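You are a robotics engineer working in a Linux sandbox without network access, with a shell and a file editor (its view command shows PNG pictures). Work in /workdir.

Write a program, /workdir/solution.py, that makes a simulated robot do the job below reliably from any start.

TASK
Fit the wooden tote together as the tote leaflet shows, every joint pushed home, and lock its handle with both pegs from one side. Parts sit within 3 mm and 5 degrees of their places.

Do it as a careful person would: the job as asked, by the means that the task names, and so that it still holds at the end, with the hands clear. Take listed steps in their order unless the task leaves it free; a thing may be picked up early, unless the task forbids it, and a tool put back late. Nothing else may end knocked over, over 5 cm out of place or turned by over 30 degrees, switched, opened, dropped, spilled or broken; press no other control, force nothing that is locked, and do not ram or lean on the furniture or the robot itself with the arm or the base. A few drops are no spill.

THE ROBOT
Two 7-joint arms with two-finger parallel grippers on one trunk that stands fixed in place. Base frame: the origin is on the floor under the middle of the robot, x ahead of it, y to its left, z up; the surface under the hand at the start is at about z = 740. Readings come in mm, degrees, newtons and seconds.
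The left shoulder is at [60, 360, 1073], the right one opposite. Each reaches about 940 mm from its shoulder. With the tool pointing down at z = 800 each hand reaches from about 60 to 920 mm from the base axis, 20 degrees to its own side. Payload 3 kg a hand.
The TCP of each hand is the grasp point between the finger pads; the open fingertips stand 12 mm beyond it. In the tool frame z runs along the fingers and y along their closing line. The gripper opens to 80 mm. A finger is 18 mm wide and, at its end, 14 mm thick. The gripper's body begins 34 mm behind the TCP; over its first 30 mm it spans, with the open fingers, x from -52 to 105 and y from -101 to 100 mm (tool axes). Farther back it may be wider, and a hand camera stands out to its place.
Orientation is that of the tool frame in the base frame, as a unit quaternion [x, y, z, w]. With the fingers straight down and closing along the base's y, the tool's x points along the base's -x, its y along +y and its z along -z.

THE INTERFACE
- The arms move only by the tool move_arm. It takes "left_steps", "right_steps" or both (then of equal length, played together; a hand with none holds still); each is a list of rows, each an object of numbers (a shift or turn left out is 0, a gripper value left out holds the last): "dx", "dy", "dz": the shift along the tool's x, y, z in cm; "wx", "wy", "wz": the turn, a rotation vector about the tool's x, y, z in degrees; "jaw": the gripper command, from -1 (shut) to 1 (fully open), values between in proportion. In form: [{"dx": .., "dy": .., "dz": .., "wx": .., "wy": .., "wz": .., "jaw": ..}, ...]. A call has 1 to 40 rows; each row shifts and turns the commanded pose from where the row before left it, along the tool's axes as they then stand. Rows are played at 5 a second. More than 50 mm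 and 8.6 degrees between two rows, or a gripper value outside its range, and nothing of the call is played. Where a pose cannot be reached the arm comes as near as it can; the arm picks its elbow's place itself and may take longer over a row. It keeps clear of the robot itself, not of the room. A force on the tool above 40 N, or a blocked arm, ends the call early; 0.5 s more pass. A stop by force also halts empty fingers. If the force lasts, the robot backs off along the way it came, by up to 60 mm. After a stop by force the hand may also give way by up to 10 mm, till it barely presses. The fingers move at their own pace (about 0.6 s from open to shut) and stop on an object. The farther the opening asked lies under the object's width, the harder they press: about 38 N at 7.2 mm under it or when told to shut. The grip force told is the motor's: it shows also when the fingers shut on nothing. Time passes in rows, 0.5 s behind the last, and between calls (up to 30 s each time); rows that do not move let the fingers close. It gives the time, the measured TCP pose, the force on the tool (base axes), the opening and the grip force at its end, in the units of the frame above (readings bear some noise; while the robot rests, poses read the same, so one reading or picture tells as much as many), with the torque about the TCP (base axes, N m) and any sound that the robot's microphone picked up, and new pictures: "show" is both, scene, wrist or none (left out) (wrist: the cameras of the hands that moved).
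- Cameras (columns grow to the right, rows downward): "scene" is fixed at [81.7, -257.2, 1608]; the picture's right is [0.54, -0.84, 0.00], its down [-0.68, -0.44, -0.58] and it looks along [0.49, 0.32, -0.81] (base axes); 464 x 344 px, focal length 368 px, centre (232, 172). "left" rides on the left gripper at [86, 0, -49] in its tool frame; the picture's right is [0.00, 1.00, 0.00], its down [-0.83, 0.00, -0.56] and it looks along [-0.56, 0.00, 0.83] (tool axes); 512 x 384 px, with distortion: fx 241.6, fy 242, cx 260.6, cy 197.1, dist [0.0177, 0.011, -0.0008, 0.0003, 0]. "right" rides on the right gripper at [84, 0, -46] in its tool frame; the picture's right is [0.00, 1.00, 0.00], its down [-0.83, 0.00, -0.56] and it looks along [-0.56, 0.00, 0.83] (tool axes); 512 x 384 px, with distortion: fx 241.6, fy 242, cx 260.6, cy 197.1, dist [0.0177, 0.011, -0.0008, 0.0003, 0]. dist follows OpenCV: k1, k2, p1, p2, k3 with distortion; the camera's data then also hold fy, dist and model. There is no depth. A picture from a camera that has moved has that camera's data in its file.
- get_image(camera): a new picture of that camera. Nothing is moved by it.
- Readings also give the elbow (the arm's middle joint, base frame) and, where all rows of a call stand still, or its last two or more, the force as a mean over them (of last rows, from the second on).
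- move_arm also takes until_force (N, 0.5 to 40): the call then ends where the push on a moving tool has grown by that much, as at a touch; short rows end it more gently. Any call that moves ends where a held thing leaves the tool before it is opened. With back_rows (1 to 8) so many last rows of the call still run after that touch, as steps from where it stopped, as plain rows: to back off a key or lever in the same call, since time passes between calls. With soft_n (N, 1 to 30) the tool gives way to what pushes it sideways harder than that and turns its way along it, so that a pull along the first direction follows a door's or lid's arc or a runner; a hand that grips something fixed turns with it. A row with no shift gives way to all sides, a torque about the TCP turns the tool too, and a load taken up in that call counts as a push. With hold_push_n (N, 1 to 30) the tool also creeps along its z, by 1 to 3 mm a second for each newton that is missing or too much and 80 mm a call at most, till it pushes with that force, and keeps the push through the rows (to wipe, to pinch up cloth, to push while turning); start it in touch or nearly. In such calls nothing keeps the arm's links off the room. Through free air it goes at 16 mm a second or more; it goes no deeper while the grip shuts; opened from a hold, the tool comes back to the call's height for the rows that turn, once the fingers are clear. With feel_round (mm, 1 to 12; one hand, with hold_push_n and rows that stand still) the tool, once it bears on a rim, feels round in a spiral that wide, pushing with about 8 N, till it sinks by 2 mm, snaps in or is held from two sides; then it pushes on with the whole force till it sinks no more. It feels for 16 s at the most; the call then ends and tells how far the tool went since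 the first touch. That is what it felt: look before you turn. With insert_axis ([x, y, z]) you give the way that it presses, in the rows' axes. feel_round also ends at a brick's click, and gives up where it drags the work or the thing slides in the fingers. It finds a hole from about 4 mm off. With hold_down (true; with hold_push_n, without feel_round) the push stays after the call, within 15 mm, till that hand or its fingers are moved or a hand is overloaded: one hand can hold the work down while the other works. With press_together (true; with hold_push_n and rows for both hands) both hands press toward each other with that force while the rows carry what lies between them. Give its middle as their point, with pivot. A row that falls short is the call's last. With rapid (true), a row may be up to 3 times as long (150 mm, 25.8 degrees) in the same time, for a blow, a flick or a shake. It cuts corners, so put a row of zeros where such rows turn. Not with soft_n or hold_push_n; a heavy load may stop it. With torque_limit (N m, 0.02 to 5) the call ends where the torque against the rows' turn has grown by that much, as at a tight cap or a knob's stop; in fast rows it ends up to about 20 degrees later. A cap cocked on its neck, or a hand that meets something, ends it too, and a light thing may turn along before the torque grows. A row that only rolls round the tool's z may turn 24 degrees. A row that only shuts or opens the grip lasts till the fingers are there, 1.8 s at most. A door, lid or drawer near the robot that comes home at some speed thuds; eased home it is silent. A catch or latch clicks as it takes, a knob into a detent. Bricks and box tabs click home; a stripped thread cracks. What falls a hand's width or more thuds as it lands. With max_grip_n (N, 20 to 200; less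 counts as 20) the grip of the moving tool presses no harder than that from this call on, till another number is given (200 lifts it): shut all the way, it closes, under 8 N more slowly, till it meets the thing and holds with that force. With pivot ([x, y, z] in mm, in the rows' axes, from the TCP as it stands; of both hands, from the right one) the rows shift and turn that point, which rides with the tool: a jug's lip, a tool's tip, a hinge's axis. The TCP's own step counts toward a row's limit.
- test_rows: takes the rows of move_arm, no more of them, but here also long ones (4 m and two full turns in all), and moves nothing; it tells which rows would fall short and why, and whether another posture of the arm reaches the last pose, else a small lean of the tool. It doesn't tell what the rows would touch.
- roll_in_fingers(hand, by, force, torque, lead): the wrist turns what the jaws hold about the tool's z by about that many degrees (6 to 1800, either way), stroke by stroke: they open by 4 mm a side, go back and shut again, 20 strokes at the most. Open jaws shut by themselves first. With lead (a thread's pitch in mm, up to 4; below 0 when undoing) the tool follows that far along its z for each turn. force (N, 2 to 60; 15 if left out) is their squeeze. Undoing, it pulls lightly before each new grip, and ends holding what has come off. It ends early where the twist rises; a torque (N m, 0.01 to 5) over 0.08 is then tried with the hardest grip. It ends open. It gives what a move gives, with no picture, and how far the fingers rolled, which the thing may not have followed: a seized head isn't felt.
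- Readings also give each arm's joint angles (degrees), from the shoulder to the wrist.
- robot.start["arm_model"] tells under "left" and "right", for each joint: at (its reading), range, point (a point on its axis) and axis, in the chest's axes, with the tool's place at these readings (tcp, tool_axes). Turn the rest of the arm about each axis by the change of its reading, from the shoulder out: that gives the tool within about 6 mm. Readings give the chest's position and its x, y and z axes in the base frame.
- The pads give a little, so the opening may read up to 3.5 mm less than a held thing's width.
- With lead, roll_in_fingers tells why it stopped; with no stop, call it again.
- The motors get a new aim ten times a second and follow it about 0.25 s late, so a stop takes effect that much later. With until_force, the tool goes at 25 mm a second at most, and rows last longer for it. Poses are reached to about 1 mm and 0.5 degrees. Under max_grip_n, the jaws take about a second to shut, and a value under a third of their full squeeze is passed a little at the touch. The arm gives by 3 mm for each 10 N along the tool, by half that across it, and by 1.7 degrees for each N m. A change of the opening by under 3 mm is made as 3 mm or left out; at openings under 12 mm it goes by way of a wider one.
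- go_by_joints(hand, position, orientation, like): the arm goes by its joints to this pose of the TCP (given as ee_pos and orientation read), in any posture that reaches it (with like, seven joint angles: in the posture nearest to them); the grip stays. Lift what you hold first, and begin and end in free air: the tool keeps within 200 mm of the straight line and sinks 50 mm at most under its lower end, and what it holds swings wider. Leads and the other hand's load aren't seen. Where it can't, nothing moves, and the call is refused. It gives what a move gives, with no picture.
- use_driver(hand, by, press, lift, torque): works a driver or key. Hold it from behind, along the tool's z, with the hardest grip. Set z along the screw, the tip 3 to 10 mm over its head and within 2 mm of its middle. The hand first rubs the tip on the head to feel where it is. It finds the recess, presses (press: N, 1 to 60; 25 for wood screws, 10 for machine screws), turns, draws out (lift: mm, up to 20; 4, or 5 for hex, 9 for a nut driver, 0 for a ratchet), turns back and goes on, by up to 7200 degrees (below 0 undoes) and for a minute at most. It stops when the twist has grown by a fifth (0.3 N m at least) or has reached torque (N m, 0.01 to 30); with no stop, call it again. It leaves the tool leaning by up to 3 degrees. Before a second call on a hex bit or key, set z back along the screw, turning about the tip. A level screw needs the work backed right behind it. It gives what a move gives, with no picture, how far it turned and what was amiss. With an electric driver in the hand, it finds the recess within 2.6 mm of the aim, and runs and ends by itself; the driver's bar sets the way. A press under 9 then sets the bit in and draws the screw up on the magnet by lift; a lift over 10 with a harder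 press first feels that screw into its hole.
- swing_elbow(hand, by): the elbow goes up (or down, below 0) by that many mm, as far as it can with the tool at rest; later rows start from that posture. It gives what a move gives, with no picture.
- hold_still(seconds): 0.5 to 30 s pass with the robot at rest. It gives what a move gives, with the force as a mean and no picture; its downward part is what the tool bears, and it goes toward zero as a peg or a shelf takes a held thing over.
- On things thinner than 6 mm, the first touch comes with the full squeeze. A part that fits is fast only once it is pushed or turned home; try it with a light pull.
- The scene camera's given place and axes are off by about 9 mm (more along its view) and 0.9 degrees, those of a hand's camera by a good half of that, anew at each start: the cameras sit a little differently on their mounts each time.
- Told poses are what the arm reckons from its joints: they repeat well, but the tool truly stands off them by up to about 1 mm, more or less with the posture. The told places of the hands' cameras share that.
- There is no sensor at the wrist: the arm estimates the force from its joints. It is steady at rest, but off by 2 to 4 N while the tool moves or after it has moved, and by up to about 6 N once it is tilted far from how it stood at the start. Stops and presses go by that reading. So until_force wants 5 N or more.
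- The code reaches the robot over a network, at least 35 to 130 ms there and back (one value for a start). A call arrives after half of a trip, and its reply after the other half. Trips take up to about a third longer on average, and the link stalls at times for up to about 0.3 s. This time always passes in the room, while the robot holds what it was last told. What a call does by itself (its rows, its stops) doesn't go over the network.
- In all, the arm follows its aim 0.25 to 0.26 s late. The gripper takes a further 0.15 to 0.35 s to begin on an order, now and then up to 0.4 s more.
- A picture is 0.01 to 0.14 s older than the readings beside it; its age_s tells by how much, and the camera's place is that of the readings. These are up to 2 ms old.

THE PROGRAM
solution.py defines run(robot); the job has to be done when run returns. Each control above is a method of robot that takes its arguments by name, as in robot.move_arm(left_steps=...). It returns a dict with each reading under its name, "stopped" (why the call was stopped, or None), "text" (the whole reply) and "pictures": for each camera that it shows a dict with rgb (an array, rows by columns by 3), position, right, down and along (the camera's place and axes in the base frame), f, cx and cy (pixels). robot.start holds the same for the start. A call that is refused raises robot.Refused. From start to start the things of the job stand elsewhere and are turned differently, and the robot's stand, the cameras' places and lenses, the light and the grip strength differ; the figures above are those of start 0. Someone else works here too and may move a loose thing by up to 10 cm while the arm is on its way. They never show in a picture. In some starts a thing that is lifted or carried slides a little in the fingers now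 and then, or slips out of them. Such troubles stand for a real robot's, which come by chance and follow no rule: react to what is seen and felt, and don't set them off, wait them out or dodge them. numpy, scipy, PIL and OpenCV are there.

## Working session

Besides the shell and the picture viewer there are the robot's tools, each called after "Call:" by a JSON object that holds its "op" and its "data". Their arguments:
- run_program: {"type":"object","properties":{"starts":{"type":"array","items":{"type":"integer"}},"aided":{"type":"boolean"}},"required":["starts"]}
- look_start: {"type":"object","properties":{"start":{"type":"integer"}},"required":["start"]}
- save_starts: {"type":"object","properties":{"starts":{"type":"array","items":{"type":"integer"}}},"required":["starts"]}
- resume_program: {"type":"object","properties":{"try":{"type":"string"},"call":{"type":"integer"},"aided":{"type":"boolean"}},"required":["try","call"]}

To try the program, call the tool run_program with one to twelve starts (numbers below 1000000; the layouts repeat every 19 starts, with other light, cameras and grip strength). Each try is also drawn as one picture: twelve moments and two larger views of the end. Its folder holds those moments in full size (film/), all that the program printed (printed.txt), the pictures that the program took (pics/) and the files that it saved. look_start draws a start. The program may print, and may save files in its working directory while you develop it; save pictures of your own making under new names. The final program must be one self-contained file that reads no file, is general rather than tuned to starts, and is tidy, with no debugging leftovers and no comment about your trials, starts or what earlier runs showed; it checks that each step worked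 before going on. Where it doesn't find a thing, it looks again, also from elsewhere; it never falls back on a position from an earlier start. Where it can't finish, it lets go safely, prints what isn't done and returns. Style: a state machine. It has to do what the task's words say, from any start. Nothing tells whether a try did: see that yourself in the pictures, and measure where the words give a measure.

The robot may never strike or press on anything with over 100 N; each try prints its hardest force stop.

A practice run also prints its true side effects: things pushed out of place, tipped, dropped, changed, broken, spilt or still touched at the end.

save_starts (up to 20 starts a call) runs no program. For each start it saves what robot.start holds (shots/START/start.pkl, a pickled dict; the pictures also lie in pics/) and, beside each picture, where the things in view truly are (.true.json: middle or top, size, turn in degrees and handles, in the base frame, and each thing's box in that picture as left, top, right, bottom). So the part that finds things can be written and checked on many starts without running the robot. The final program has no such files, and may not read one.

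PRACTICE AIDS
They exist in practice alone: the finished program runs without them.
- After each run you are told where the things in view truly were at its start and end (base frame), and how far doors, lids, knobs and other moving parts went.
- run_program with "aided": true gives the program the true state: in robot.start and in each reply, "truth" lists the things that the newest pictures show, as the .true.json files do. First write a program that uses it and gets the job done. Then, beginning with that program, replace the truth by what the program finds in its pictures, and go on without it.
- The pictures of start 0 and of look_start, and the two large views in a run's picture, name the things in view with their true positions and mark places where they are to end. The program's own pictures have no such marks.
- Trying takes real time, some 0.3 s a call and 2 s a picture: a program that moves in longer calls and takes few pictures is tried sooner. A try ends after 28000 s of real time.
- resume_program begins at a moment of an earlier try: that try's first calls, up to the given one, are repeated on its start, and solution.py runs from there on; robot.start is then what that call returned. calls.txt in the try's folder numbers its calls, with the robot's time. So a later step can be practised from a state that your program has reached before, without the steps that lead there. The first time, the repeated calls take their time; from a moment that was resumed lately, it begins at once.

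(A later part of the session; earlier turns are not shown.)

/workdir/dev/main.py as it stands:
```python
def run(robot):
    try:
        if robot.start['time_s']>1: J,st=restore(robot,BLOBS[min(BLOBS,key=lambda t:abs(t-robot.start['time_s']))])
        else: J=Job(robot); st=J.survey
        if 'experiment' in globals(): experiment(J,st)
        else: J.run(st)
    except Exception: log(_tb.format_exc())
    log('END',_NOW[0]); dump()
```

View /workdir/tmp/pegpics.png

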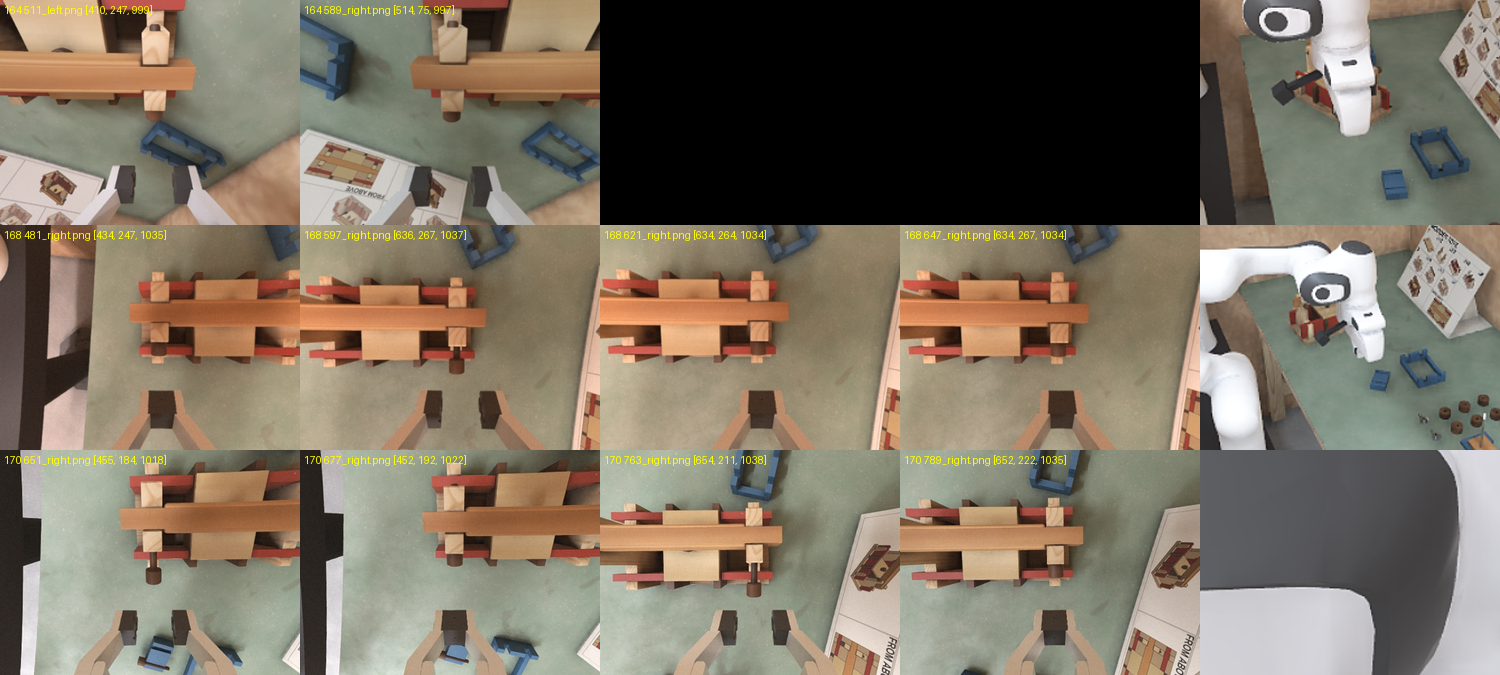

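View /workdir/runs/065_start165/film.png

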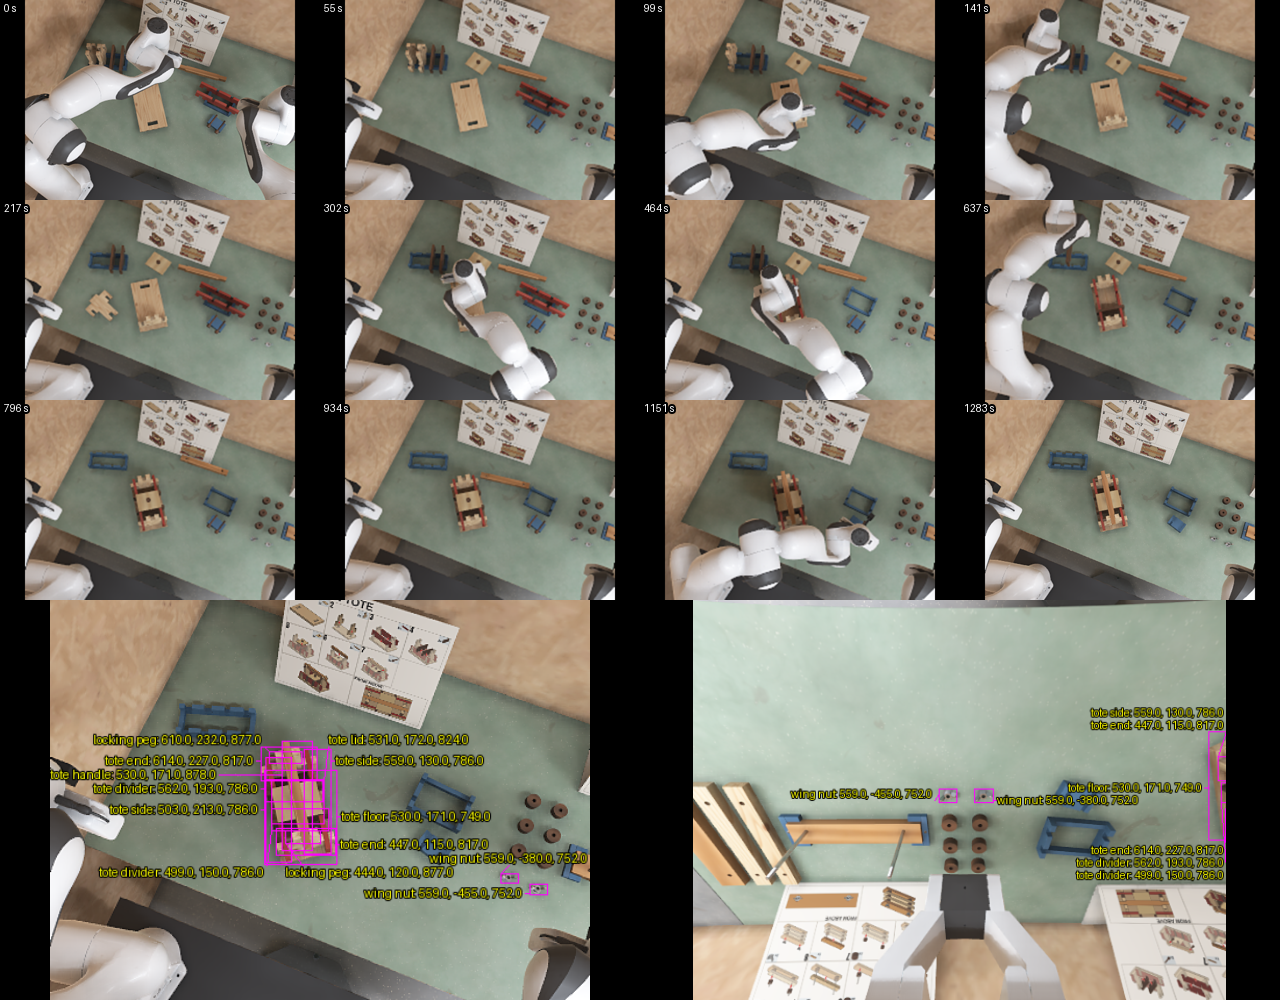

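View /workdir/runs/065_start164/film.png

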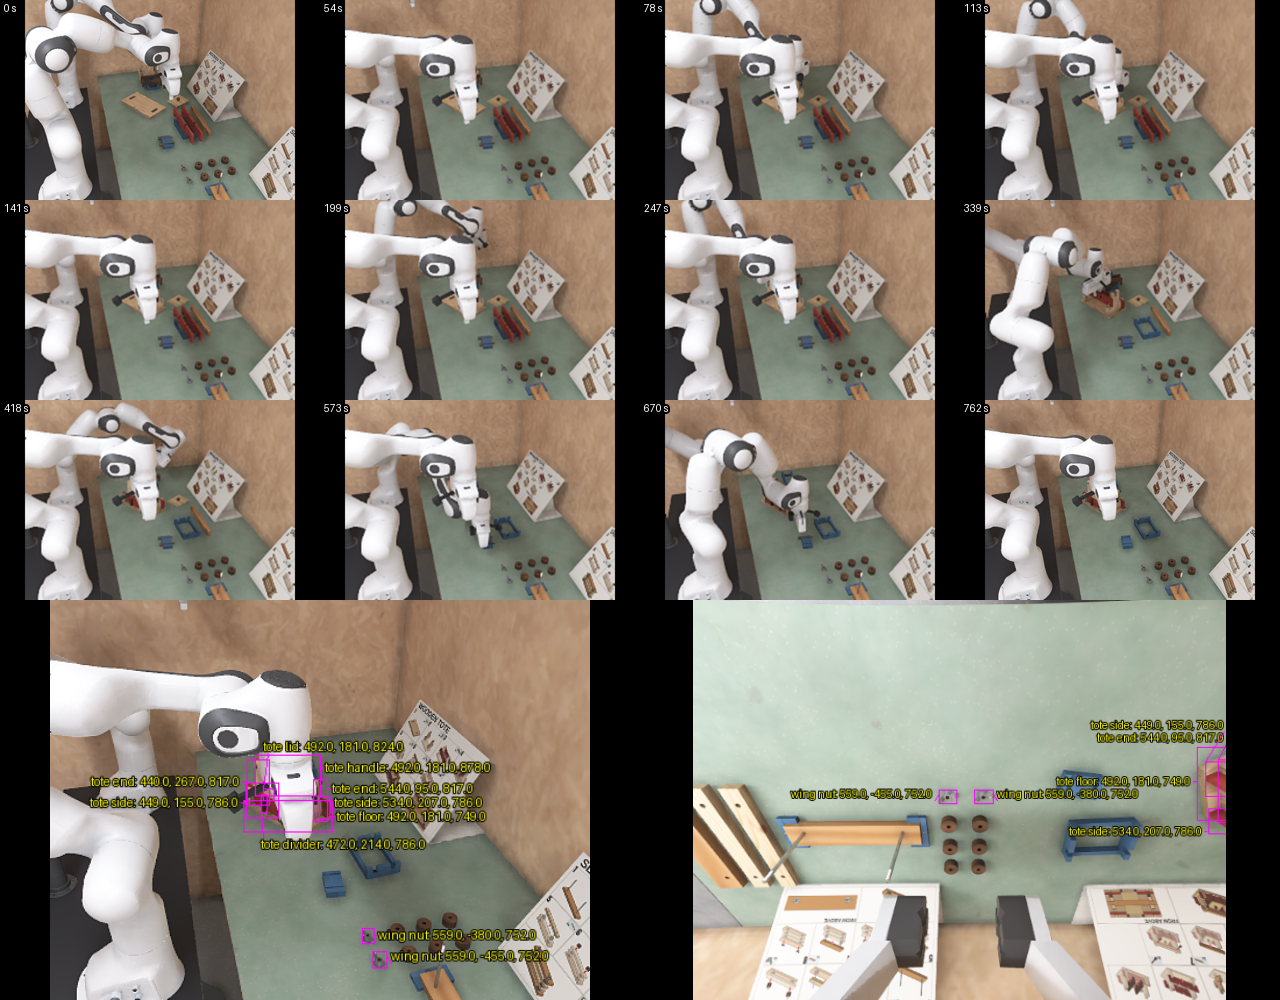

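Call:
{"op": "run_program", "data": {"starts": [50001,61234,70777,123456,234567,345678,456789,567890,678901,789012,890123,901234]}}

```text
start 50001: the program ran to its end; ended at 669 s after 468 calls; force stops 0; side effects: none; picture: runs/066_start50001/film.png
truly, at the start (base frame, mm): tote floor middle [491.0, 181.0, 749.0], turned -59.0 degrees; tote end middle [605.0, 528.0, 819.0], turned -2.0 degrees; tote side middle [648.0, -110.0, 788.0], turned -87.0 degrees; tote divider middle [602.0, 424.0, 788.0], turned -2.0 degrees; locking peg middle [533.0, -163.0, 760.0], turned 83.0 degrees; tote end middle [603.0, 476.0, 819.0], turned -2.0 degrees; tote side middle [700.0, -108.0, 788.0], turned -87.0 degrees; tote divider middle [600.0, 374.0, 788.0], turned -2.0 degrees; locking peg middle [527.0, -211.0, 760.0], turned 83.0 degrees; tote lid middle [719.0, 164.0, 756.0], turned -64.0 degrees; tote handle middle [778.0, -59.0, 755.0], turned 90.0 degrees; peg rest middle [533.0, -187.0, 750.0], turned -97.0 degrees; wing nut middle [559.0, -380.0, 752.0], turned 110.0 degrees; round spacer middle [632.0, -385.0, 750.0], turned 90.0 degrees; wing nut middle [559.0, -455.0, 752.0], turned 110.0 degrees; round spacer middle [632.0, -455.0, 750.0], turned 90.0 degrees
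truly, at the end (base frame, mm): tote floor middle [491.0, 181.0, 749.0], turned -59.0 degrees; tote end middle [439.0, 267.0, 817.0], turned -149.0 degrees; tote side middle [448.0, 155.0, 786.0], turned -59.0 degrees; tote divider middle [471.0, 213.0, 786.0], turned 31.0 degrees; tote end middle [543.0, 95.0, 817.0], turned 31.0 degrees; tote side middle [534.0, 207.0, 786.0], turned -59.0 degrees; tote divider middle [510.0, 149.0, 786.0], turned 31.0 degrees; locking peg middle [445.0, 269.0, 877.0], turned -59.0 degrees; tote lid middle [490.0, 180.0, 824.0], turned -59.0 degrees; tote handle middle [491.0, 181.0, 878.0], turned 121.0 degrees; wing nut middle [559.0, -455.0, 752.0], turned 110.0 degrees; wing nut middle [559.0, -380.0, 752.0], turned 110.0 degrees

start 61234: the program ran to its end; ended at 1073 s after 735 calls; force stops 0; side effects: none; picture: runs/066_start61234/film.png
truly, at the start (base frame, mm): tote floor middle [530.0, 275.0, 749.0], turned 6.0 degrees; tote end middle [597.0, 576.0, 819.0], turned 31.0 degrees; tote side middle [695.0, -117.0, 788.0], turned -92.0 degrees; tote divider middle [650.0, 487.0, 788.0], turned 31.0 degrees; locking peg middle [580.0, -87.0, 760.0], turned 52.0 degrees; tote end middle [624.0, 532.0, 819.0], turned 31.0 degrees; tote side middle [747.0, -118.0, 788.0], turned -92.0 degrees; tote divider middle [676.0, 444.0, 788.0], turned 31.0 degrees; locking peg middle [550.0, -126.0, 760.0], turned 52.0 degrees; tote lid middle [768.0, 333.0, 756.0], turned -98.0 degrees; tote handle middle [826.0, 92.0, 755.0], turned -86.0 degrees; peg rest middle [568.0, -109.0, 750.0], turned -128.0 degrees; short board stand middle [721.0, -117.0, 758.0], turned -2.0 degrees; wing nut middle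 [609.0, -330.0, 752.0], turned 110.0 degrees; round spacer middle [682.0, -335.0, 750.0], turned 90.0 degrees; round spacer middle [752.0, -335.0, 750.0], turned 90.0 degrees
truly, at the end (base frame, mm): tote floor middle [533.0, 279.0, 749.0], turned 7.0 degrees; tote end middle [633.0, 291.0, 817.0], turned -83.0 degrees; tote side middle [527.0, 329.0, 786.0], turned -173.0 degrees; tote divider middle [496.0, 274.0, 786.0], turned -83.0 degrees; locking peg middle [434.0, 261.0, 877.0], turned -173.0 degrees; tote end middle [434.0, 267.0, 817.0], turned 97.0 degrees; tote side middle [539.0, 229.0, 786.0], turned -173.0 degrees; tote divider middle [571.0, 283.0, 786.0], turned -83.0 degrees; locking peg middle [633.0, 285.0, 877.0], turned -173.0 degrees; tote lid middle [534.0, 279.0, 824.0], turned -173.0 degrees; tote handle middle [533.0, 279.0, 878.0], turned -173.0 degrees
Trouble: the peg does not go home.

start 70777: the program ran to its end; ended at 680 s after 469 calls; force stops 0; side effects: none; picture: runs/066_start70777/film.png
truly, at the start (base frame, mm): tote floor middle [439.0, 216.0, 749.0], turned 27.0 degrees; tote end middle [607.0, 652.0, 819.0], turned -21.0 degrees; tote side middle [644.0, -5.0, 788.0], turned -88.0 degrees; tote divider middle [570.0, 555.0, 788.0], turned -21.0 degrees; locking peg middle [496.0, 10.0, 760.0], turned 74.0 degrees; tote end middle [588.0, 603.0, 819.0], turned -21.0 degrees; tote side middle [696.0, -3.0, 788.0], turned -88.0 degrees; tote divider middle [552.0, 508.0, 788.0], turned -21.0 degrees; locking peg middle [482.0, -37.0, 760.0], turned 74.0 degrees; tote lid middle [735.0, 364.0, 756.0], turned -27.0 degrees; tote handle middle [761.0, 24.0, 755.0], turned -93.0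 degrees; wing nut middle [559.0, -280.0, 752.0], turned 110.0 degrees; round spacer middle [632.0, -285.0, 750.0], turned 90.0 degrees; wing nut middle [559.0, -355.0, 752.0], turned 110.0 degrees; round spacer middle [702.0, -285.0, 750.0], turned 90.0 degrees; round spacer middle [632.0, -355.0, 750.0], turned 90.0 degrees
truly, at the end (base frame, mm): tote floor middle [440.0, 216.0, 749.0], turned 27.0 degrees; tote end middle [351.0, 171.0, 817.0], turned 117.0 degrees; tote side middle [418.0, 261.0, 786.0], turned 27.0 degrees; tote divider middle [474.0, 234.0, 786.0], turned -63.0 degrees; locking peg middle [348.0, 176.0, 877.0], turned 28.0 degrees; tote end middle [530.0, 262.0, 817.0], turned -63.0 degrees; tote side middle [464.0, 172.0, 786.0], turned 27.0 degrees; tote divider middle [407.0, 199.0, 786.0], turned -63.0 degrees; locking peg middle [527.0, 268.0, 877.0], turned 27.0 degrees; tote lid middle [441.0, 217.0, 824.0], turned -153.0 degrees; tote handle middle [441.0, 217.0, 878.0], turned -153.0 degrees

start 123456: the program ran to its end; ended at 1182 s after 741 calls; force stops 0; side effects: none; picture: runs/066_start123456/film.png
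truly, at the start (base frame, mm): tote floor middle [529.0, 172.0, 749.0], turned -146.0 degrees; tote end middle [646.0, 535.0, 819.0], turned 18.0 degrees; tote side middle [652.0, -161.0, 788.0], turned -96.0 degrees; tote divider middle [678.0, 436.0, 788.0], turned 18.0 degrees; locking peg middle [566.0, -158.0, 760.0], turned 72.0 degrees; tote end middle [662.0, 486.0, 819.0], turned 18.0 degrees; tote side middle [704.0, -167.0, 788.0], turned -96.0 degrees; tote divider middle [693.0, 388.0, 788.0], turned 18.0 degrees; locking peg middle [551.0, -205.0, 760.0], turned 72.0 degrees; tote lid middle [761.0, 211.0, 756.0], turned -13.0 degrees; tote handle middle [792.0, -25.0, 755.0], turned -85.0 degrees; wing nut middle [559.0, -380.0, 752.0], turned 110.0 degrees; round spacer middle [632.0, -385.0, 750.0], turned 90.0 degrees; peg rest middle [562.0, -183.0, 750.0], turned -108.0 degrees; wing nut middle [559.0, -455.0, 752.0], turned 110.0 degrees; round spacer middle [632.0, -455.0, 750.0], turned 90.0 degrees
truly, at the end (base frame, mm): tote floor middle [530.0, 172.0, 749.0], turned -146.0 degrees; tote end middle [614.0, 227.0, 817.0], turned -56.0 degrees; tote side middle [503.0, 214.0, 786.0], turned 34.0 degrees; tote divider middle [562.0, 193.0, 786.0], turned -56.0 degrees; locking peg middle [444.0, 121.0, 877.0], turned 34.0 degrees; tote end middle [447.0, 116.0, 817.0], turned 124.0 degrees; tote side middle [559.0, 130.0, 786.0], turned 34.0 degrees; tote divider middle [499.0, 151.0, 786.0], turned -56.0 degrees; locking peg middle [610.0, 232.0, 877.0], turned 34.0 degrees; tote lid middle [531.0, 171.0, 824.0], turned 34.0 degrees; tote handle middle [530.0, 171.0, 878.0], turned -146.0 degrees; wing nut middle [559.0, -455.0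, 752.0], turned 110.0 degrees; wing nut middle [559.0, -380.0, 752.0], turned 110.0 degrees
Trouble: the hand was stopped as it rose.
Trouble: the handle slipped out of the fingers.

start 234567: the program ran to its end; ended at 706 s after 488 calls; force stops 0; side effects: none; picture: runs/066_start234567/film.png
truly, at the start (base frame, mm): tote floor middle [491.0, 181.0, 749.0], turned -59.0 degrees; tote end middle [605.0, 529.0, 819.0], turned -2.0 degrees; tote side middle [649.0, -110.0, 788.0], turned -87.0 degrees; tote divider middle [601.0, 425.0, 788.0], turned -2.0 degrees; locking peg middle [533.0, -162.0, 760.0], turned 83.0 degrees; tote end middle [603.0, 477.0, 819.0], turned -2.0 degrees; tote side middle [700.0, -107.0, 788.0], turned -87.0 degrees; tote divider middle [600.0, 375.0, 788.0], turned -2.0 degrees; locking peg middle [527.0, -211.0, 760.0], turned 83.0 degrees; tote lid middle [719.0, 165.0, 756.0], turned -64.0 degrees; tote handle middle [778.0, -58.0, 755.0], turned 90.0 degrees; round spacer middle [632.0, -385.0, 750.0], turned 90.0 degrees; wing nut middle [559.0, -380.0, 752.0], turned 110.0 degrees; round spacer middle [702.0, -385.0, 750.0], turned 90.0 degrees; round spacer middle [632.0, -455.0, 750.0], turned 90.0 degrees; wing nut middle [559.0, -455.0, 752.0], turned 110.0 degrees
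truly, at the end (base frame, mm): tote floor middle [491.0, 181.0, 749.0], turned -58.0 degrees; tote end middle [544.0, 96.0, 817.0], turned -148.0 degrees; tote side middle [534.0, 208.0, 786.0], turned -58.0 degrees; tote divider middle [471.0, 214.0, 786.0], turned 32.0 degrees; locking peg middle [549.0, 100.0, 877.0], turned -58.0 degrees; tote end middle [439.0, 267.0, 817.0], turned -149.0 degrees; tote side middle [448.0, 155.0, 786.0], turned -58.0 degrees; tote divider middle [511.0, 149.0, 786.0], turned 32.0 degrees; locking peg middle [444.0, 269.0, 877.0], turned -59.0 degrees; tote lid middle [490.0, 181.0, 824.0], turned 121.0 degrees; tote handle middle [491.0, 181.0, 878.0], turned 121.0 degrees; wing nut middle [559.0, -455.0, 752.0], turned 110.0 degrees; wing nut middle [559.0, -380.0, 752.0], turned 110.0 degrees

start 345678: the program ran to its end; ended at 765 s after 425 calls; force stops 0; side effects: none; picture: runs/066_start345678/film.png
truly, at the start (base frame, mm): tote floor middle [624.0, 83.0, 749.0], turned -89.0 degrees; tote end middle [609.0, 436.0, 819.0], turned 26.0 degrees; tote side middle [700.0, -224.0, 788.0], turned -112.0 degrees; tote divider middle [654.0, 343.0, 788.0], turned 26.0 degrees; locking peg middle [519.0, -197.0, 760.0], turned 97.0 degrees; tote end middle [631.0, 389.0, 819.0], turned 26.0 degrees; tote side middle [748.0, -243.0, 788.0], turned -112.0 degrees; tote divider middle [676.0, 298.0, 788.0], turned 26.0 degrees; locking peg middle [525.0, -246.0, 760.0], turned 97.0 degrees; tote lid middle [774.0, 142.0, 756.0], turned -17.0 degrees; tote handle middle [444.0, 66.0, 755.0], turned -70.0 degrees; wing nut middle [559.0, -480.0, 752.0], turned 110.0 degrees; round spacer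 middle [632.0, -485.0, 750.0], turned 90.0 degrees; peg rest middle [525.0, -221.0, 750.0], turned -83.0 degrees; wing nut middle [559.0, -555.0, 752.0], turned 110.0 degrees; round spacer middle [702.0, -485.0, 750.0], turned 90.0 degrees
truly, at the end (base frame, mm): tote floor middle [624.0, 83.0, 749.0], turned -89.0 degrees; tote end middle [584.0, 472.0, 800.0], turned 27.0 degrees; tote side middle [700.0, -224.0, 788.0], turned -112.0 degrees; tote divider middle [654.0, 341.0, 788.0], turned 26.0 degrees; locking peg middle [519.0, -197.0, 760.0], turned 97.0 degrees; tote end middle [621.0, 183.0, 817.0], turned 2.0 degrees; tote side middle [748.0, -243.0, 788.0], turned -112.0 degrees; tote divider middle [676.0, 296.0, 788.0], turned 27.0 degrees; locking peg middle [525.0, -246.0, 760.0], turned 97.0 degrees; tote lid middle [774.0, 142.0, 756.0], turned -17.0 degrees; tote handle middle [444.0, 66.0, 755.0], turned -70.0 degrees
Trouble: the end slipped out of the fingers.
Trouble: the arm found no way over.
Trouble: the arm found no way over.
Trouble: the arm found no way over.
Trouble: the arm found no way over.
Trouble: the arm found no way over.
Trouble: the arm found no way over.
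Trouble: the arm found no way over.
Trouble: the arm found no way over.
Trouble: the arm found no way over.
Not fitted: end, side, side, divider, divider, lid, handle, peg, peg.

start 456789: the program ran to its end; ended at 790 s after 549 calls; force stops 0; side effects: none; picture: runs/066_start456789/film.png
truly, at the start (base frame, mm): tote floor middle [455.0, 156.0, 749.0], turned 11.0 degrees; tote end middle [587.0, 451.0, 819.0], turned -26.0 degrees; tote side middle [645.0, -103.0, 788.0], turned -90.0 degrees; tote divider middle [542.0, 358.0, 788.0], turned -26.0 degrees; locking peg middle [565.0, -55.0, 760.0], turned 68.0 degrees; tote end middle [565.0, 404.0, 819.0], turned -26.0 degrees; tote side middle [697.0, -102.0, 788.0], turned -90.0 degrees; tote divider middle [520.0, 313.0, 788.0], turned -26.0 degrees; locking peg middle [546.0, -101.0, 760.0], turned 68.0 degrees; tote lid middle [776.0, 339.0, 756.0], turned 10.0 degrees; tote handle middle [757.0, 54.0, 755.0], turned -93.0 degrees; long board stand middle [554.0, 382.0, 758.0], turned -116.0 degrees; wing nut middle [559.0, -330.0, 752.0], turned 110.0 degrees; round spacer middle [632.0, -335.0, 750.0], turned 90.0 degrees; wing nut middle [559.0, -405.0, 752.0], turned 110.0 degrees; round spacer middle [702.0, -335.0, 750.0], turned 90.0 degrees
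truly, at the end (base frame, mm): tote floor middle [455.0, 156.0, 749.0], turned 11.0 degrees; tote end middle [357.0, 137.0, 817.0], turned -79.0 degrees; tote side middle [465.0, 107.0, 786.0], turned 11.0 degrees; tote divider middle [418.0, 149.0, 786.0], turned -79.0 degrees; locking peg middle [356.0, 143.0, 877.0], turned 11.0 degrees; tote end middle [554.0, 175.0, 817.0], turned -79.0 degrees; tote side middle [446.0, 205.0, 786.0], turned 11.0 degrees; tote divider middle [493.0, 163.0, 786.0], turned 101.0 degrees; locking peg middle [553.0, 181.0, 877.0], turned 11.0 degrees; tote lid middle [455.0, 157.0, 824.0], turned 11.0 degrees; tote handle middle [456.0, 156.0, 878.0], turned 11.0 degrees; wing nut middle [559.0, -405.0, 752.0], turned 110.0 degrees

start 567890: the program ran to its end; ended at 766 s after 530 calls; force stops 0; side effects: none; picture: runs/066_start567890/film.png
truly, at the start (base frame, mm): tote floor middle [546.0, 217.0, 749.0], turned -164.0 degrees; tote end middle [604.0, 528.0, 819.0], turned 2.0 degrees; tote side middle [654.0, -130.0, 788.0], turned -88.0 degrees; tote divider middle [608.0, 424.0, 788.0], turned 2.0 degrees; locking peg middle [543.0, -85.0, 760.0], turned 86.0 degrees; tote end middle [606.0, 476.0, 819.0], turned 2.0 degrees; tote side middle [706.0, -129.0, 788.0], turned -88.0 degrees; tote divider middle [610.0, 374.0, 788.0], turned 2.0 degrees; locking peg middle [540.0, -134.0, 760.0], turned 86.0 degrees; tote lid middle [779.0, 329.0, 756.0], turned 1.0 degrees; tote handle middle [790.0, -4.0, 755.0], turned -96.0 degrees; short board stand middle [680.0, -129.0, 758.0], turned 2.0 degrees; wing nut middle [559.0, -380.0, 752.0], turned 110.0 degrees; peg rest middle [544.0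, -110.0, 750.0], turned -94.0 degrees; round spacer middle [632.0, -385.0, 750.0], turned 90.0 degrees; round spacer middle [702.0, -385.0, 750.0], turned 90.0 degrees
truly, at the end (base frame, mm): tote floor middle [548.0, 217.0, 749.0], turned -164.0 degrees; tote end middle [644.0, 245.0, 817.0], turned -74.0 degrees; tote side middle [535.0, 265.0, 786.0], turned 16.0 degrees; tote divider middle [585.0, 227.0, 786.0], turned -74.0 degrees; locking peg middle [455.0, 183.0, 877.0], turned -164.0 degrees; tote end middle [452.0, 189.0, 817.0], turned -74.0 degrees; tote side middle [563.0, 169.0, 786.0], turned -164.0 degrees; tote divider middle [512.0, 206.0, 786.0], turned -74.0 degrees; locking peg middle [646.0, 239.0, 877.0], turned -164.0 degrees; tote lid middle [548.0, 218.0, 824.0], turned 16.0 degrees; tote handle middle [549.0, 217.0, 878.0], turned -164.0 degrees; wing nut middle [559.0, -455.0, 752.0], turned 110.0 degrees

start 678901: the program ran to its end; ended at 703 s after 500 calls; force stops 0; side effects: none; picture: runs/066_start678901/film.png
truly, at the start (base frame, mm): tote floor middle [491.0, 181.0, 749.0], turned -59.0 degrees; tote end middle [605.0, 529.0, 819.0], turned -2.0 degrees; tote side middle [649.0, -110.0, 788.0], turned -87.0 degrees; tote divider middle [601.0, 425.0, 788.0], turned -2.0 degrees; locking peg middle [533.0, -162.0, 760.0], turned 83.0 degrees; tote end middle [603.0, 477.0, 819.0], turned -2.0 degrees; tote side middle [700.0, -107.0, 788.0], turned -87.0 degrees; tote divider middle [600.0, 375.0, 788.0], turned -2.0 degrees; locking peg middle [527.0, -211.0, 760.0], turned 83.0 degrees; tote lid middle [719.0, 165.0, 756.0], turned -64.0 degrees; tote handle middle [778.0,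 -58.0, 755.0], turned 90.0 degrees; peg rest middle [533.0, -187.0, 750.0], turned -97.0 degrees; wing nut middle [559.0, -380.0, 752.0], turned 110.0 degrees; round spacer middle [632.0, -385.0, 750.0], turned 90.0 degrees; wing nut middle [559.0, -455.0, 752.0], turned 110.0 degrees; short board stand middle [674.0, -109.0, 758.0], turned 3.0 degrees
truly, at the end (base frame, mm): tote floor middle [492.0, 181.0, 749.0], turned -59.0 degrees; tote end middle [544.0, 95.0, 817.0], turned -149.0 degrees; tote side middle [449.0, 155.0, 786.0], turned -59.0 degrees; tote divider middle [472.0, 214.0, 786.0], turned 31.0 degrees; tote end middle [441.0, 267.0, 817.0], turned 31.0 degrees; tote side middle [535.0, 207.0, 786.0], turned -59.0 degrees; tote divider middle [512.0, 149.0, 786.0], turned 31.0 degrees; locking peg middle [446.0, 270.0, 877.0], turned -60.0 degrees; tote lid middle [491.0, 181.0, 824.0], turned -59.0 degrees; tote handle middle [492.0, 182.0, 878.0], turned 121.0 degrees; wing nut middle [559.0, -455.0, 752.0], turned 110.0 degrees; wing nut middle [559.0, -380.0, 752.0], turned 110.0 degrees

start 789012: the program ran to its end; ended at 1200 s after 733 calls; force stops 0; side effects: none; picture: runs/066_start789012/film.png
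truly, at the start (base frame, mm): tote floor middle [546.0, 217.0, 749.0], turned -164.0 degrees; tote end middle [604.0, 528.0, 819.0], turned 2.0 degrees; tote side middle [654.0, -130.0, 788.0], turned -88.0 degrees; tote divider middle [608.0, 424.0, 788.0], turned 2.0 degrees; locking peg middle [543.0, -85.0, 760.0], turned 86.0 degrees; tote end middle [606.0, 476.0, 819.0], turned 2.0 degrees; tote side middle [706.0, -129.0, 788.0], turned -88.0 degrees; tote divider middle [610.0, 374.0, 788.0], turned 2.0 degrees; locking peg middle [540.0, -134.0, 760.0], turned 86.0 degrees; tote lid middle [779.0, 329.0, 756.0], turned 1.0 degrees; tote handle middle [790.0, -4.0, 755.0], turned -96.0 degrees; short board stand middle [680.0, -129.0, 758.0], turned 2.0 degrees; peg rest middle [544.0, -110.0, 750.0], turned -94.0 degrees; long board stand middle [607.0, 451.0, 758.0], turned -88.0 degrees; round spacer middle [632.0, -385.0, 750.0], turned 90.0 degrees; wing nut middle [559.0, -380.0, 752.0], turned 110.0 degrees
truly, at the end (base frame, mm): tote floor middle [548.0, 219.0, 749.0], turned -164.0 degrees; tote end middle [644.0, 247.0, 817.0], turned -74.0 degrees; tote side middle [535.0, 267.0, 786.0], turned -163.0 degrees; tote divider middle [585.0, 230.0, 786.0], turned -73.0 degrees; locking peg middle [454.0, 184.0, 877.0], turned -163.0 degrees; tote end middle [453.0, 190.0, 817.0], turned -74.0 degrees; tote side middle [563.0, 171.0, 786.0], turned -164.0 degrees; tote divider middle [512.0, 208.0, 786.0], turned -74.0 degrees; locking peg middle [646.0, 241.0, 877.0], turned -164.0 degrees; tote lid middle [548.0, 220.0, 824.0], turned 17.0 degrees; tote handle middle [548.0, 219.0, 878.0], turned -163.0 degrees; wing nut middle [559.0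, -455.0, 752.0], turned 110.0 degrees; wing nut middle [559.0, -380.0, 752.0], turned 110.0 degrees
Trouble: the divider slipped out of the fingers.
Trouble: the hand was stopped as it rose.

start 890123: the program ran to its end; ended at 806 s after 518 calls; force stops 0; side effects: none; picture: runs/066_start890123/film.png
truly, at the start (base frame, mm): tote floor middle [624.0, 83.0, 749.0], turned -89.0 degrees; tote end middle [609.0, 436.0, 819.0], turned 26.0 degrees; tote side middle [700.0, -224.0, 788.0], turned -112.0 degrees; tote divider middle [654.0, 343.0, 788.0], turned 26.0 degrees; locking peg middle [519.0, -197.0, 760.0], turned 97.0 degrees; tote end middle [631.0, 389.0, 819.0], turned 26.0 degrees; tote side middle [748.0, -243.0, 788.0], turned -112.0 degrees; tote divider middle [676.0, 298.0, 788.0], turned 26.0 degrees; locking peg middle [525.0, -246.0, 760.0], turned 97.0 degrees; tote lid middle [774.0, 142.0, 756.0], turned -17.0 degrees; tote handle middle [444.0, 66.0, 755.0], turned -70.0 degrees; wing nut middle [559.0, -480.0, 752.0], turned 110.0 degrees; round spacer middle [632.0, -485.0, 750.0], turned 90.0 degrees; wing nut middle [559.0, -555.0, 752.0], turned 110.0 degrees; round spacer middle [632.0, -555.0, 750.0], turned 90.0 degrees; round spacer middle [702.0, -485.0, 750.0], turned 90.0 degrees
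truly, at the end (base frame, mm): tote floor middle [628.0, 83.0, 749.0], turned -88.0 degrees; tote end middle [632.0, -17.0, 817.0], turned 2.0 degrees; tote side middle [678.0, 85.0, 786.0], turned -88.0 degrees; tote divider middle [626.0, 121.0, 786.0], turned 2.0 degrees; locking peg middle [626.0, -17.0, 877.0], turned 92.0 degrees; tote end middle [624.0, 183.0, 817.0], turned 2.0 degrees; tote side middle [578.0, 82.0, 786.0], turned -88.0 degrees; tote divider middle [629.0, 46.0, 786.0], turned -178.0 degrees; locking peg middle [618.0, 183.0, 877.0], turned 92.0 degrees; tote lid middle [627.0, 84.0, 824.0], turned 92.0 degrees; tote handle middle [628.0, 83.0, 878.0], turned -88.0 degrees
Trouble: the handle is not where it was.

start 901234: the program ran to its end; ended at 876 s after 532 calls; force stops 0; side effects: tote handle is still touched; picture: runs/066_start901234/film.png
truly, at the start (base frame, mm): tote floor middle [499.0, 98.0, 749.0], turned -66.0 degrees; tote end middle [600.0, 444.0, 819.0], turned -33.0 degrees; tote side middle [655.0, -192.0, 788.0], turned -84.0 degrees; tote divider middle [544.0, 356.0, 788.0], turned -33.0 degrees; locking peg middle [467.0, -143.0, 760.0], turned 81.0 degrees; tote end middle [572.0, 400.0, 819.0], turned -33.0 degrees; tote side middle [707.0, -186.0, 788.0], turned -84.0 degrees; tote divider middle [517.0, 314.0, 788.0], turned -33.0 degrees; locking peg middle [460.0, -191.0, 760.0], turned 81.0 degrees; tote lid middle [745.0, 122.0, 756.0], turned 60.0 degrees; tote handle middle [789.0, -90.0, 755.0], turned -90.0 degrees; peg rest middle [466.0, -168.0, 750.0], turned -99.0 degrees; long board stand middle [558.0, 379.0, 758.0], turned -123.0 degrees; short board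 stand middle [681.0, -189.0, 758.0], turned 6.0 degrees; wing nut middle [559.0, -480.0, 752.0], turned 110.0 degrees; round spacer middle [632.0, -485.0, 750.0], turned 90.0 degrees
truly, at the end (base frame, mm): tote floor middle [499.0, 98.0, 749.0], turned -66.0 degrees; tote end middle [540.0, 8.0, 817.0], turned -156.0 degrees; tote side middle [545.0, 119.0, 786.0], turned -66.0 degrees; tote divider middle [483.0, 133.0, 786.0], turned 24.0 degrees; locking peg middle [467.0, -143.0, 760.0], turned 81.0 degrees; tote end middle [458.0, 190.0, 817.0], turned 24.0 degrees; tote side middle [454.0, 78.0, 786.0], turned -66.0 degrees; tote divider middle [515.0, 64.0, 786.0], turned 24.0 degrees; locking peg middle [460.0, -191.0, 760.0], turned 81.0 degrees; tote lid middle [498.0, 99.0, 824.0], turned 114.0 degrees; tote handle middle [566.0, 16.0, 1043.0], turned -109.0 degrees; short board stand middle [681.0, -189.0, 758.0], turned 6.0 degrees; peg rest middle [466.0, -168.0, 750.0], turned -99.0 degrees; tote leaflet middle [940.0, 14.0, 873.0], turned -90.0 degrees; long board stand middle [559.0, 380.0, 758.0], turned -122.0 degrees
Trouble: the end slipped out of the fingers.
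Trouble: the lid slipped out of the fingers.
Trouble: the handle slipped out of the fingers.
Trouble: the arm found no way over.
Trouble: the arm found no way over.
Trouble: the arm found no way over.
Trouble: the arm found no way over.
Trouble: the arm found no way over.
Trouble: the arm found no way over.
Trouble: the arm found no way over.
Trouble: the arm found no way over.
Trouble: the arm found no way over.
Trouble: the arm found no way over.
Trouble: the arm found no way over.
Not fitted: handle, peg, peg.
```

View /workdir/runs/066_start345678/film.png

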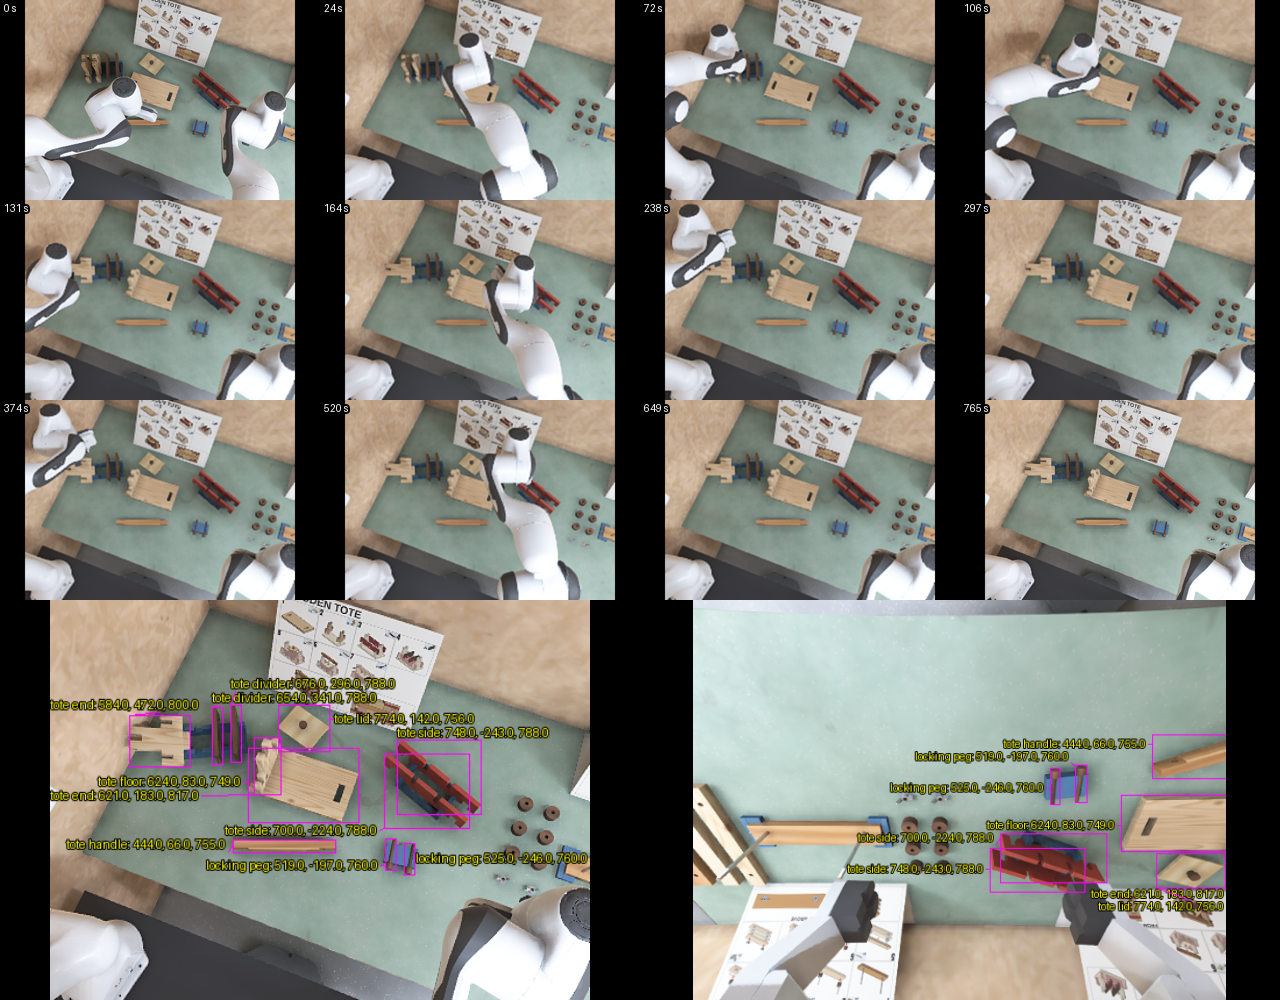

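View /workdir/runs/066_start901234/film.png

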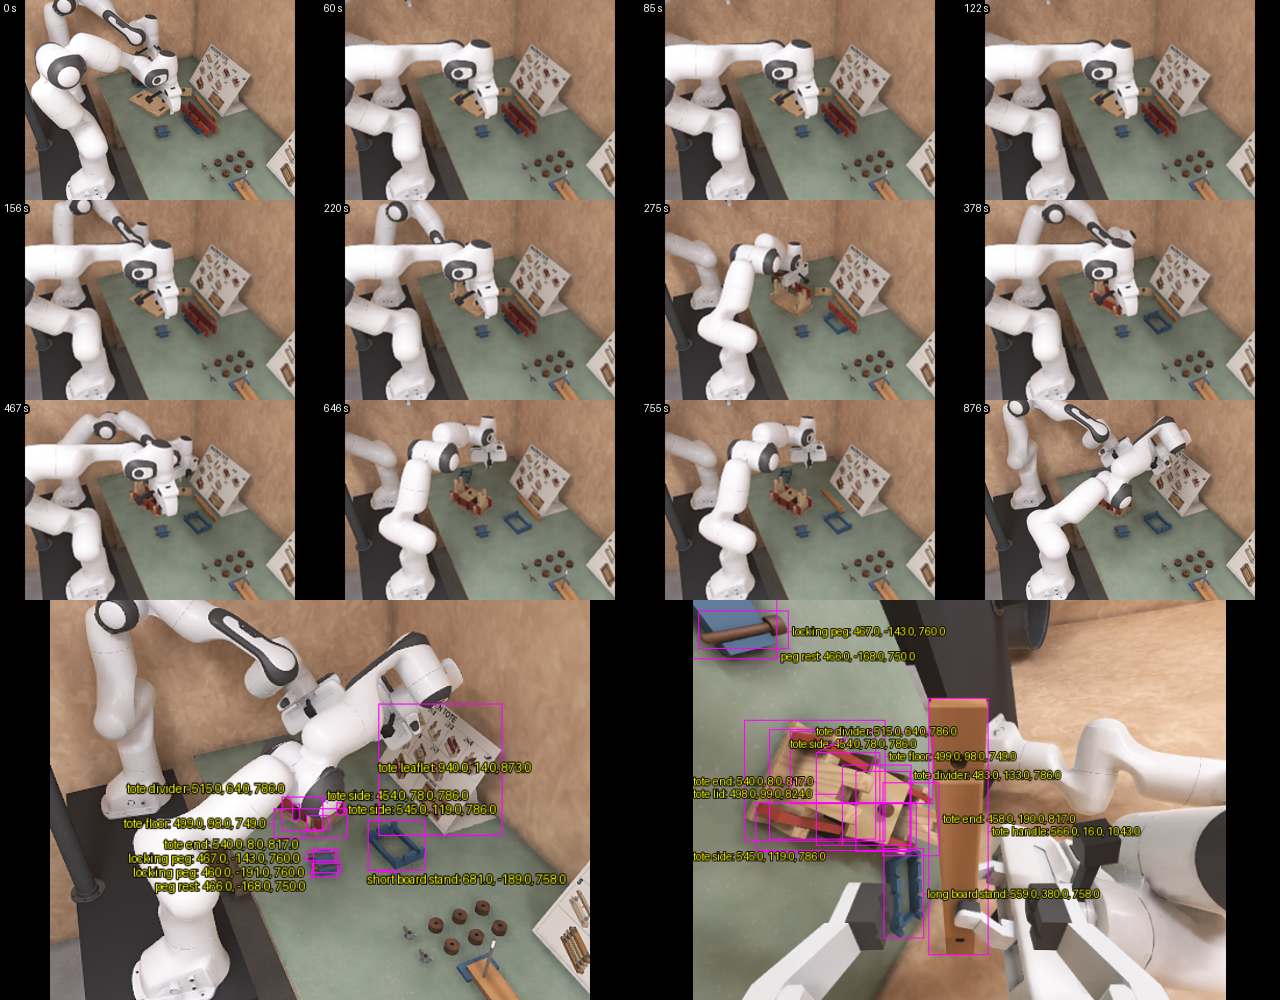

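```bash
cd /workdir; grep -v "s move_arm$" runs/066_start345678/calls.txt | grep -v "go_by_joints$" | cut -c1-260 | head -20; echo; grep -v "s move_arm$" runs/066_start901234/calls.txt | grep -v "go_by_joints$" | cut -c1-260 | head; echo; tail -24 runs/066_start901234/calls.txt | tr '\n' ';'; echo; for r in 064_start152 066_start123456 066_start789012; do grep -v "s move_arm$" runs/$r/calls.txt | grep -v "go_by_joints$" | cut -c1-260 | head -4; done; cat dev/build.py; cat dev/x_choose.py
```

```text
509 848.5 s move_arm;510 849.6 s move_arm;511 850.5 s move_arm;512 852.1 s move_arm;513 853.1 s move_arm;514 854.0 s move_arm;515 855.6 s move_arm;516 856.7 s move_arm;517 857.5 s move_arm;518 859.2 s move_arm;519 860.2 s move_arm;520 861.1 s move_arm;521 862.8 s move_arm;522 863.8 s move_arm;523 864.9 s move_arm;524 866.5 s move_arm;525 867.5 s move_arm;526 868.3 s move_arm;527 870.0 s move_arm;528 871.1 s move_arm;529 872.0 s move_arm;530 873.7 s move_arm;531 874.7 s move_arm;532 875.7 s move_arm;
"""build.py [extra.py] [run:time ...]"""
import sys,glob,pickle,base64,os
os.chdir('/workdir'); a=sys.argv[1:]
s=''.join(open(f).read() for f in sorted(glob.glob('src/*.py')))+open('dev/log.py').read()
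if a and a[0].endswith('.py'): s+=open(a.pop(0)).read()
blobs={}
for x in a:
    run,t=x.split(':')
    S=pickle.load(open(f'runs/{run}/snap.pkl','rb')); t=min(S,key=lambda u:abs(u-float(t))); S[t]['views']=pickle.load(open(f'runs/{run}/views.pkl','rb'))[:8]; blobs[t]=base64.b64encode(pickle.dumps(S[t])).decode()
    print(run,S[t]['state'],t,'call',min((l.split() for l in open(f'runs/{run}/calls.txt')),key=lambda l:abs(float(l[1])-t))[0])
open('solution.py','w').write(s+f'BLOBS={blobs!r}\n'+open('dev/main.py').read()); compile(open('solution.py').read(),'s','exec')
def experiment(J,st): J.run(J.choose)
```

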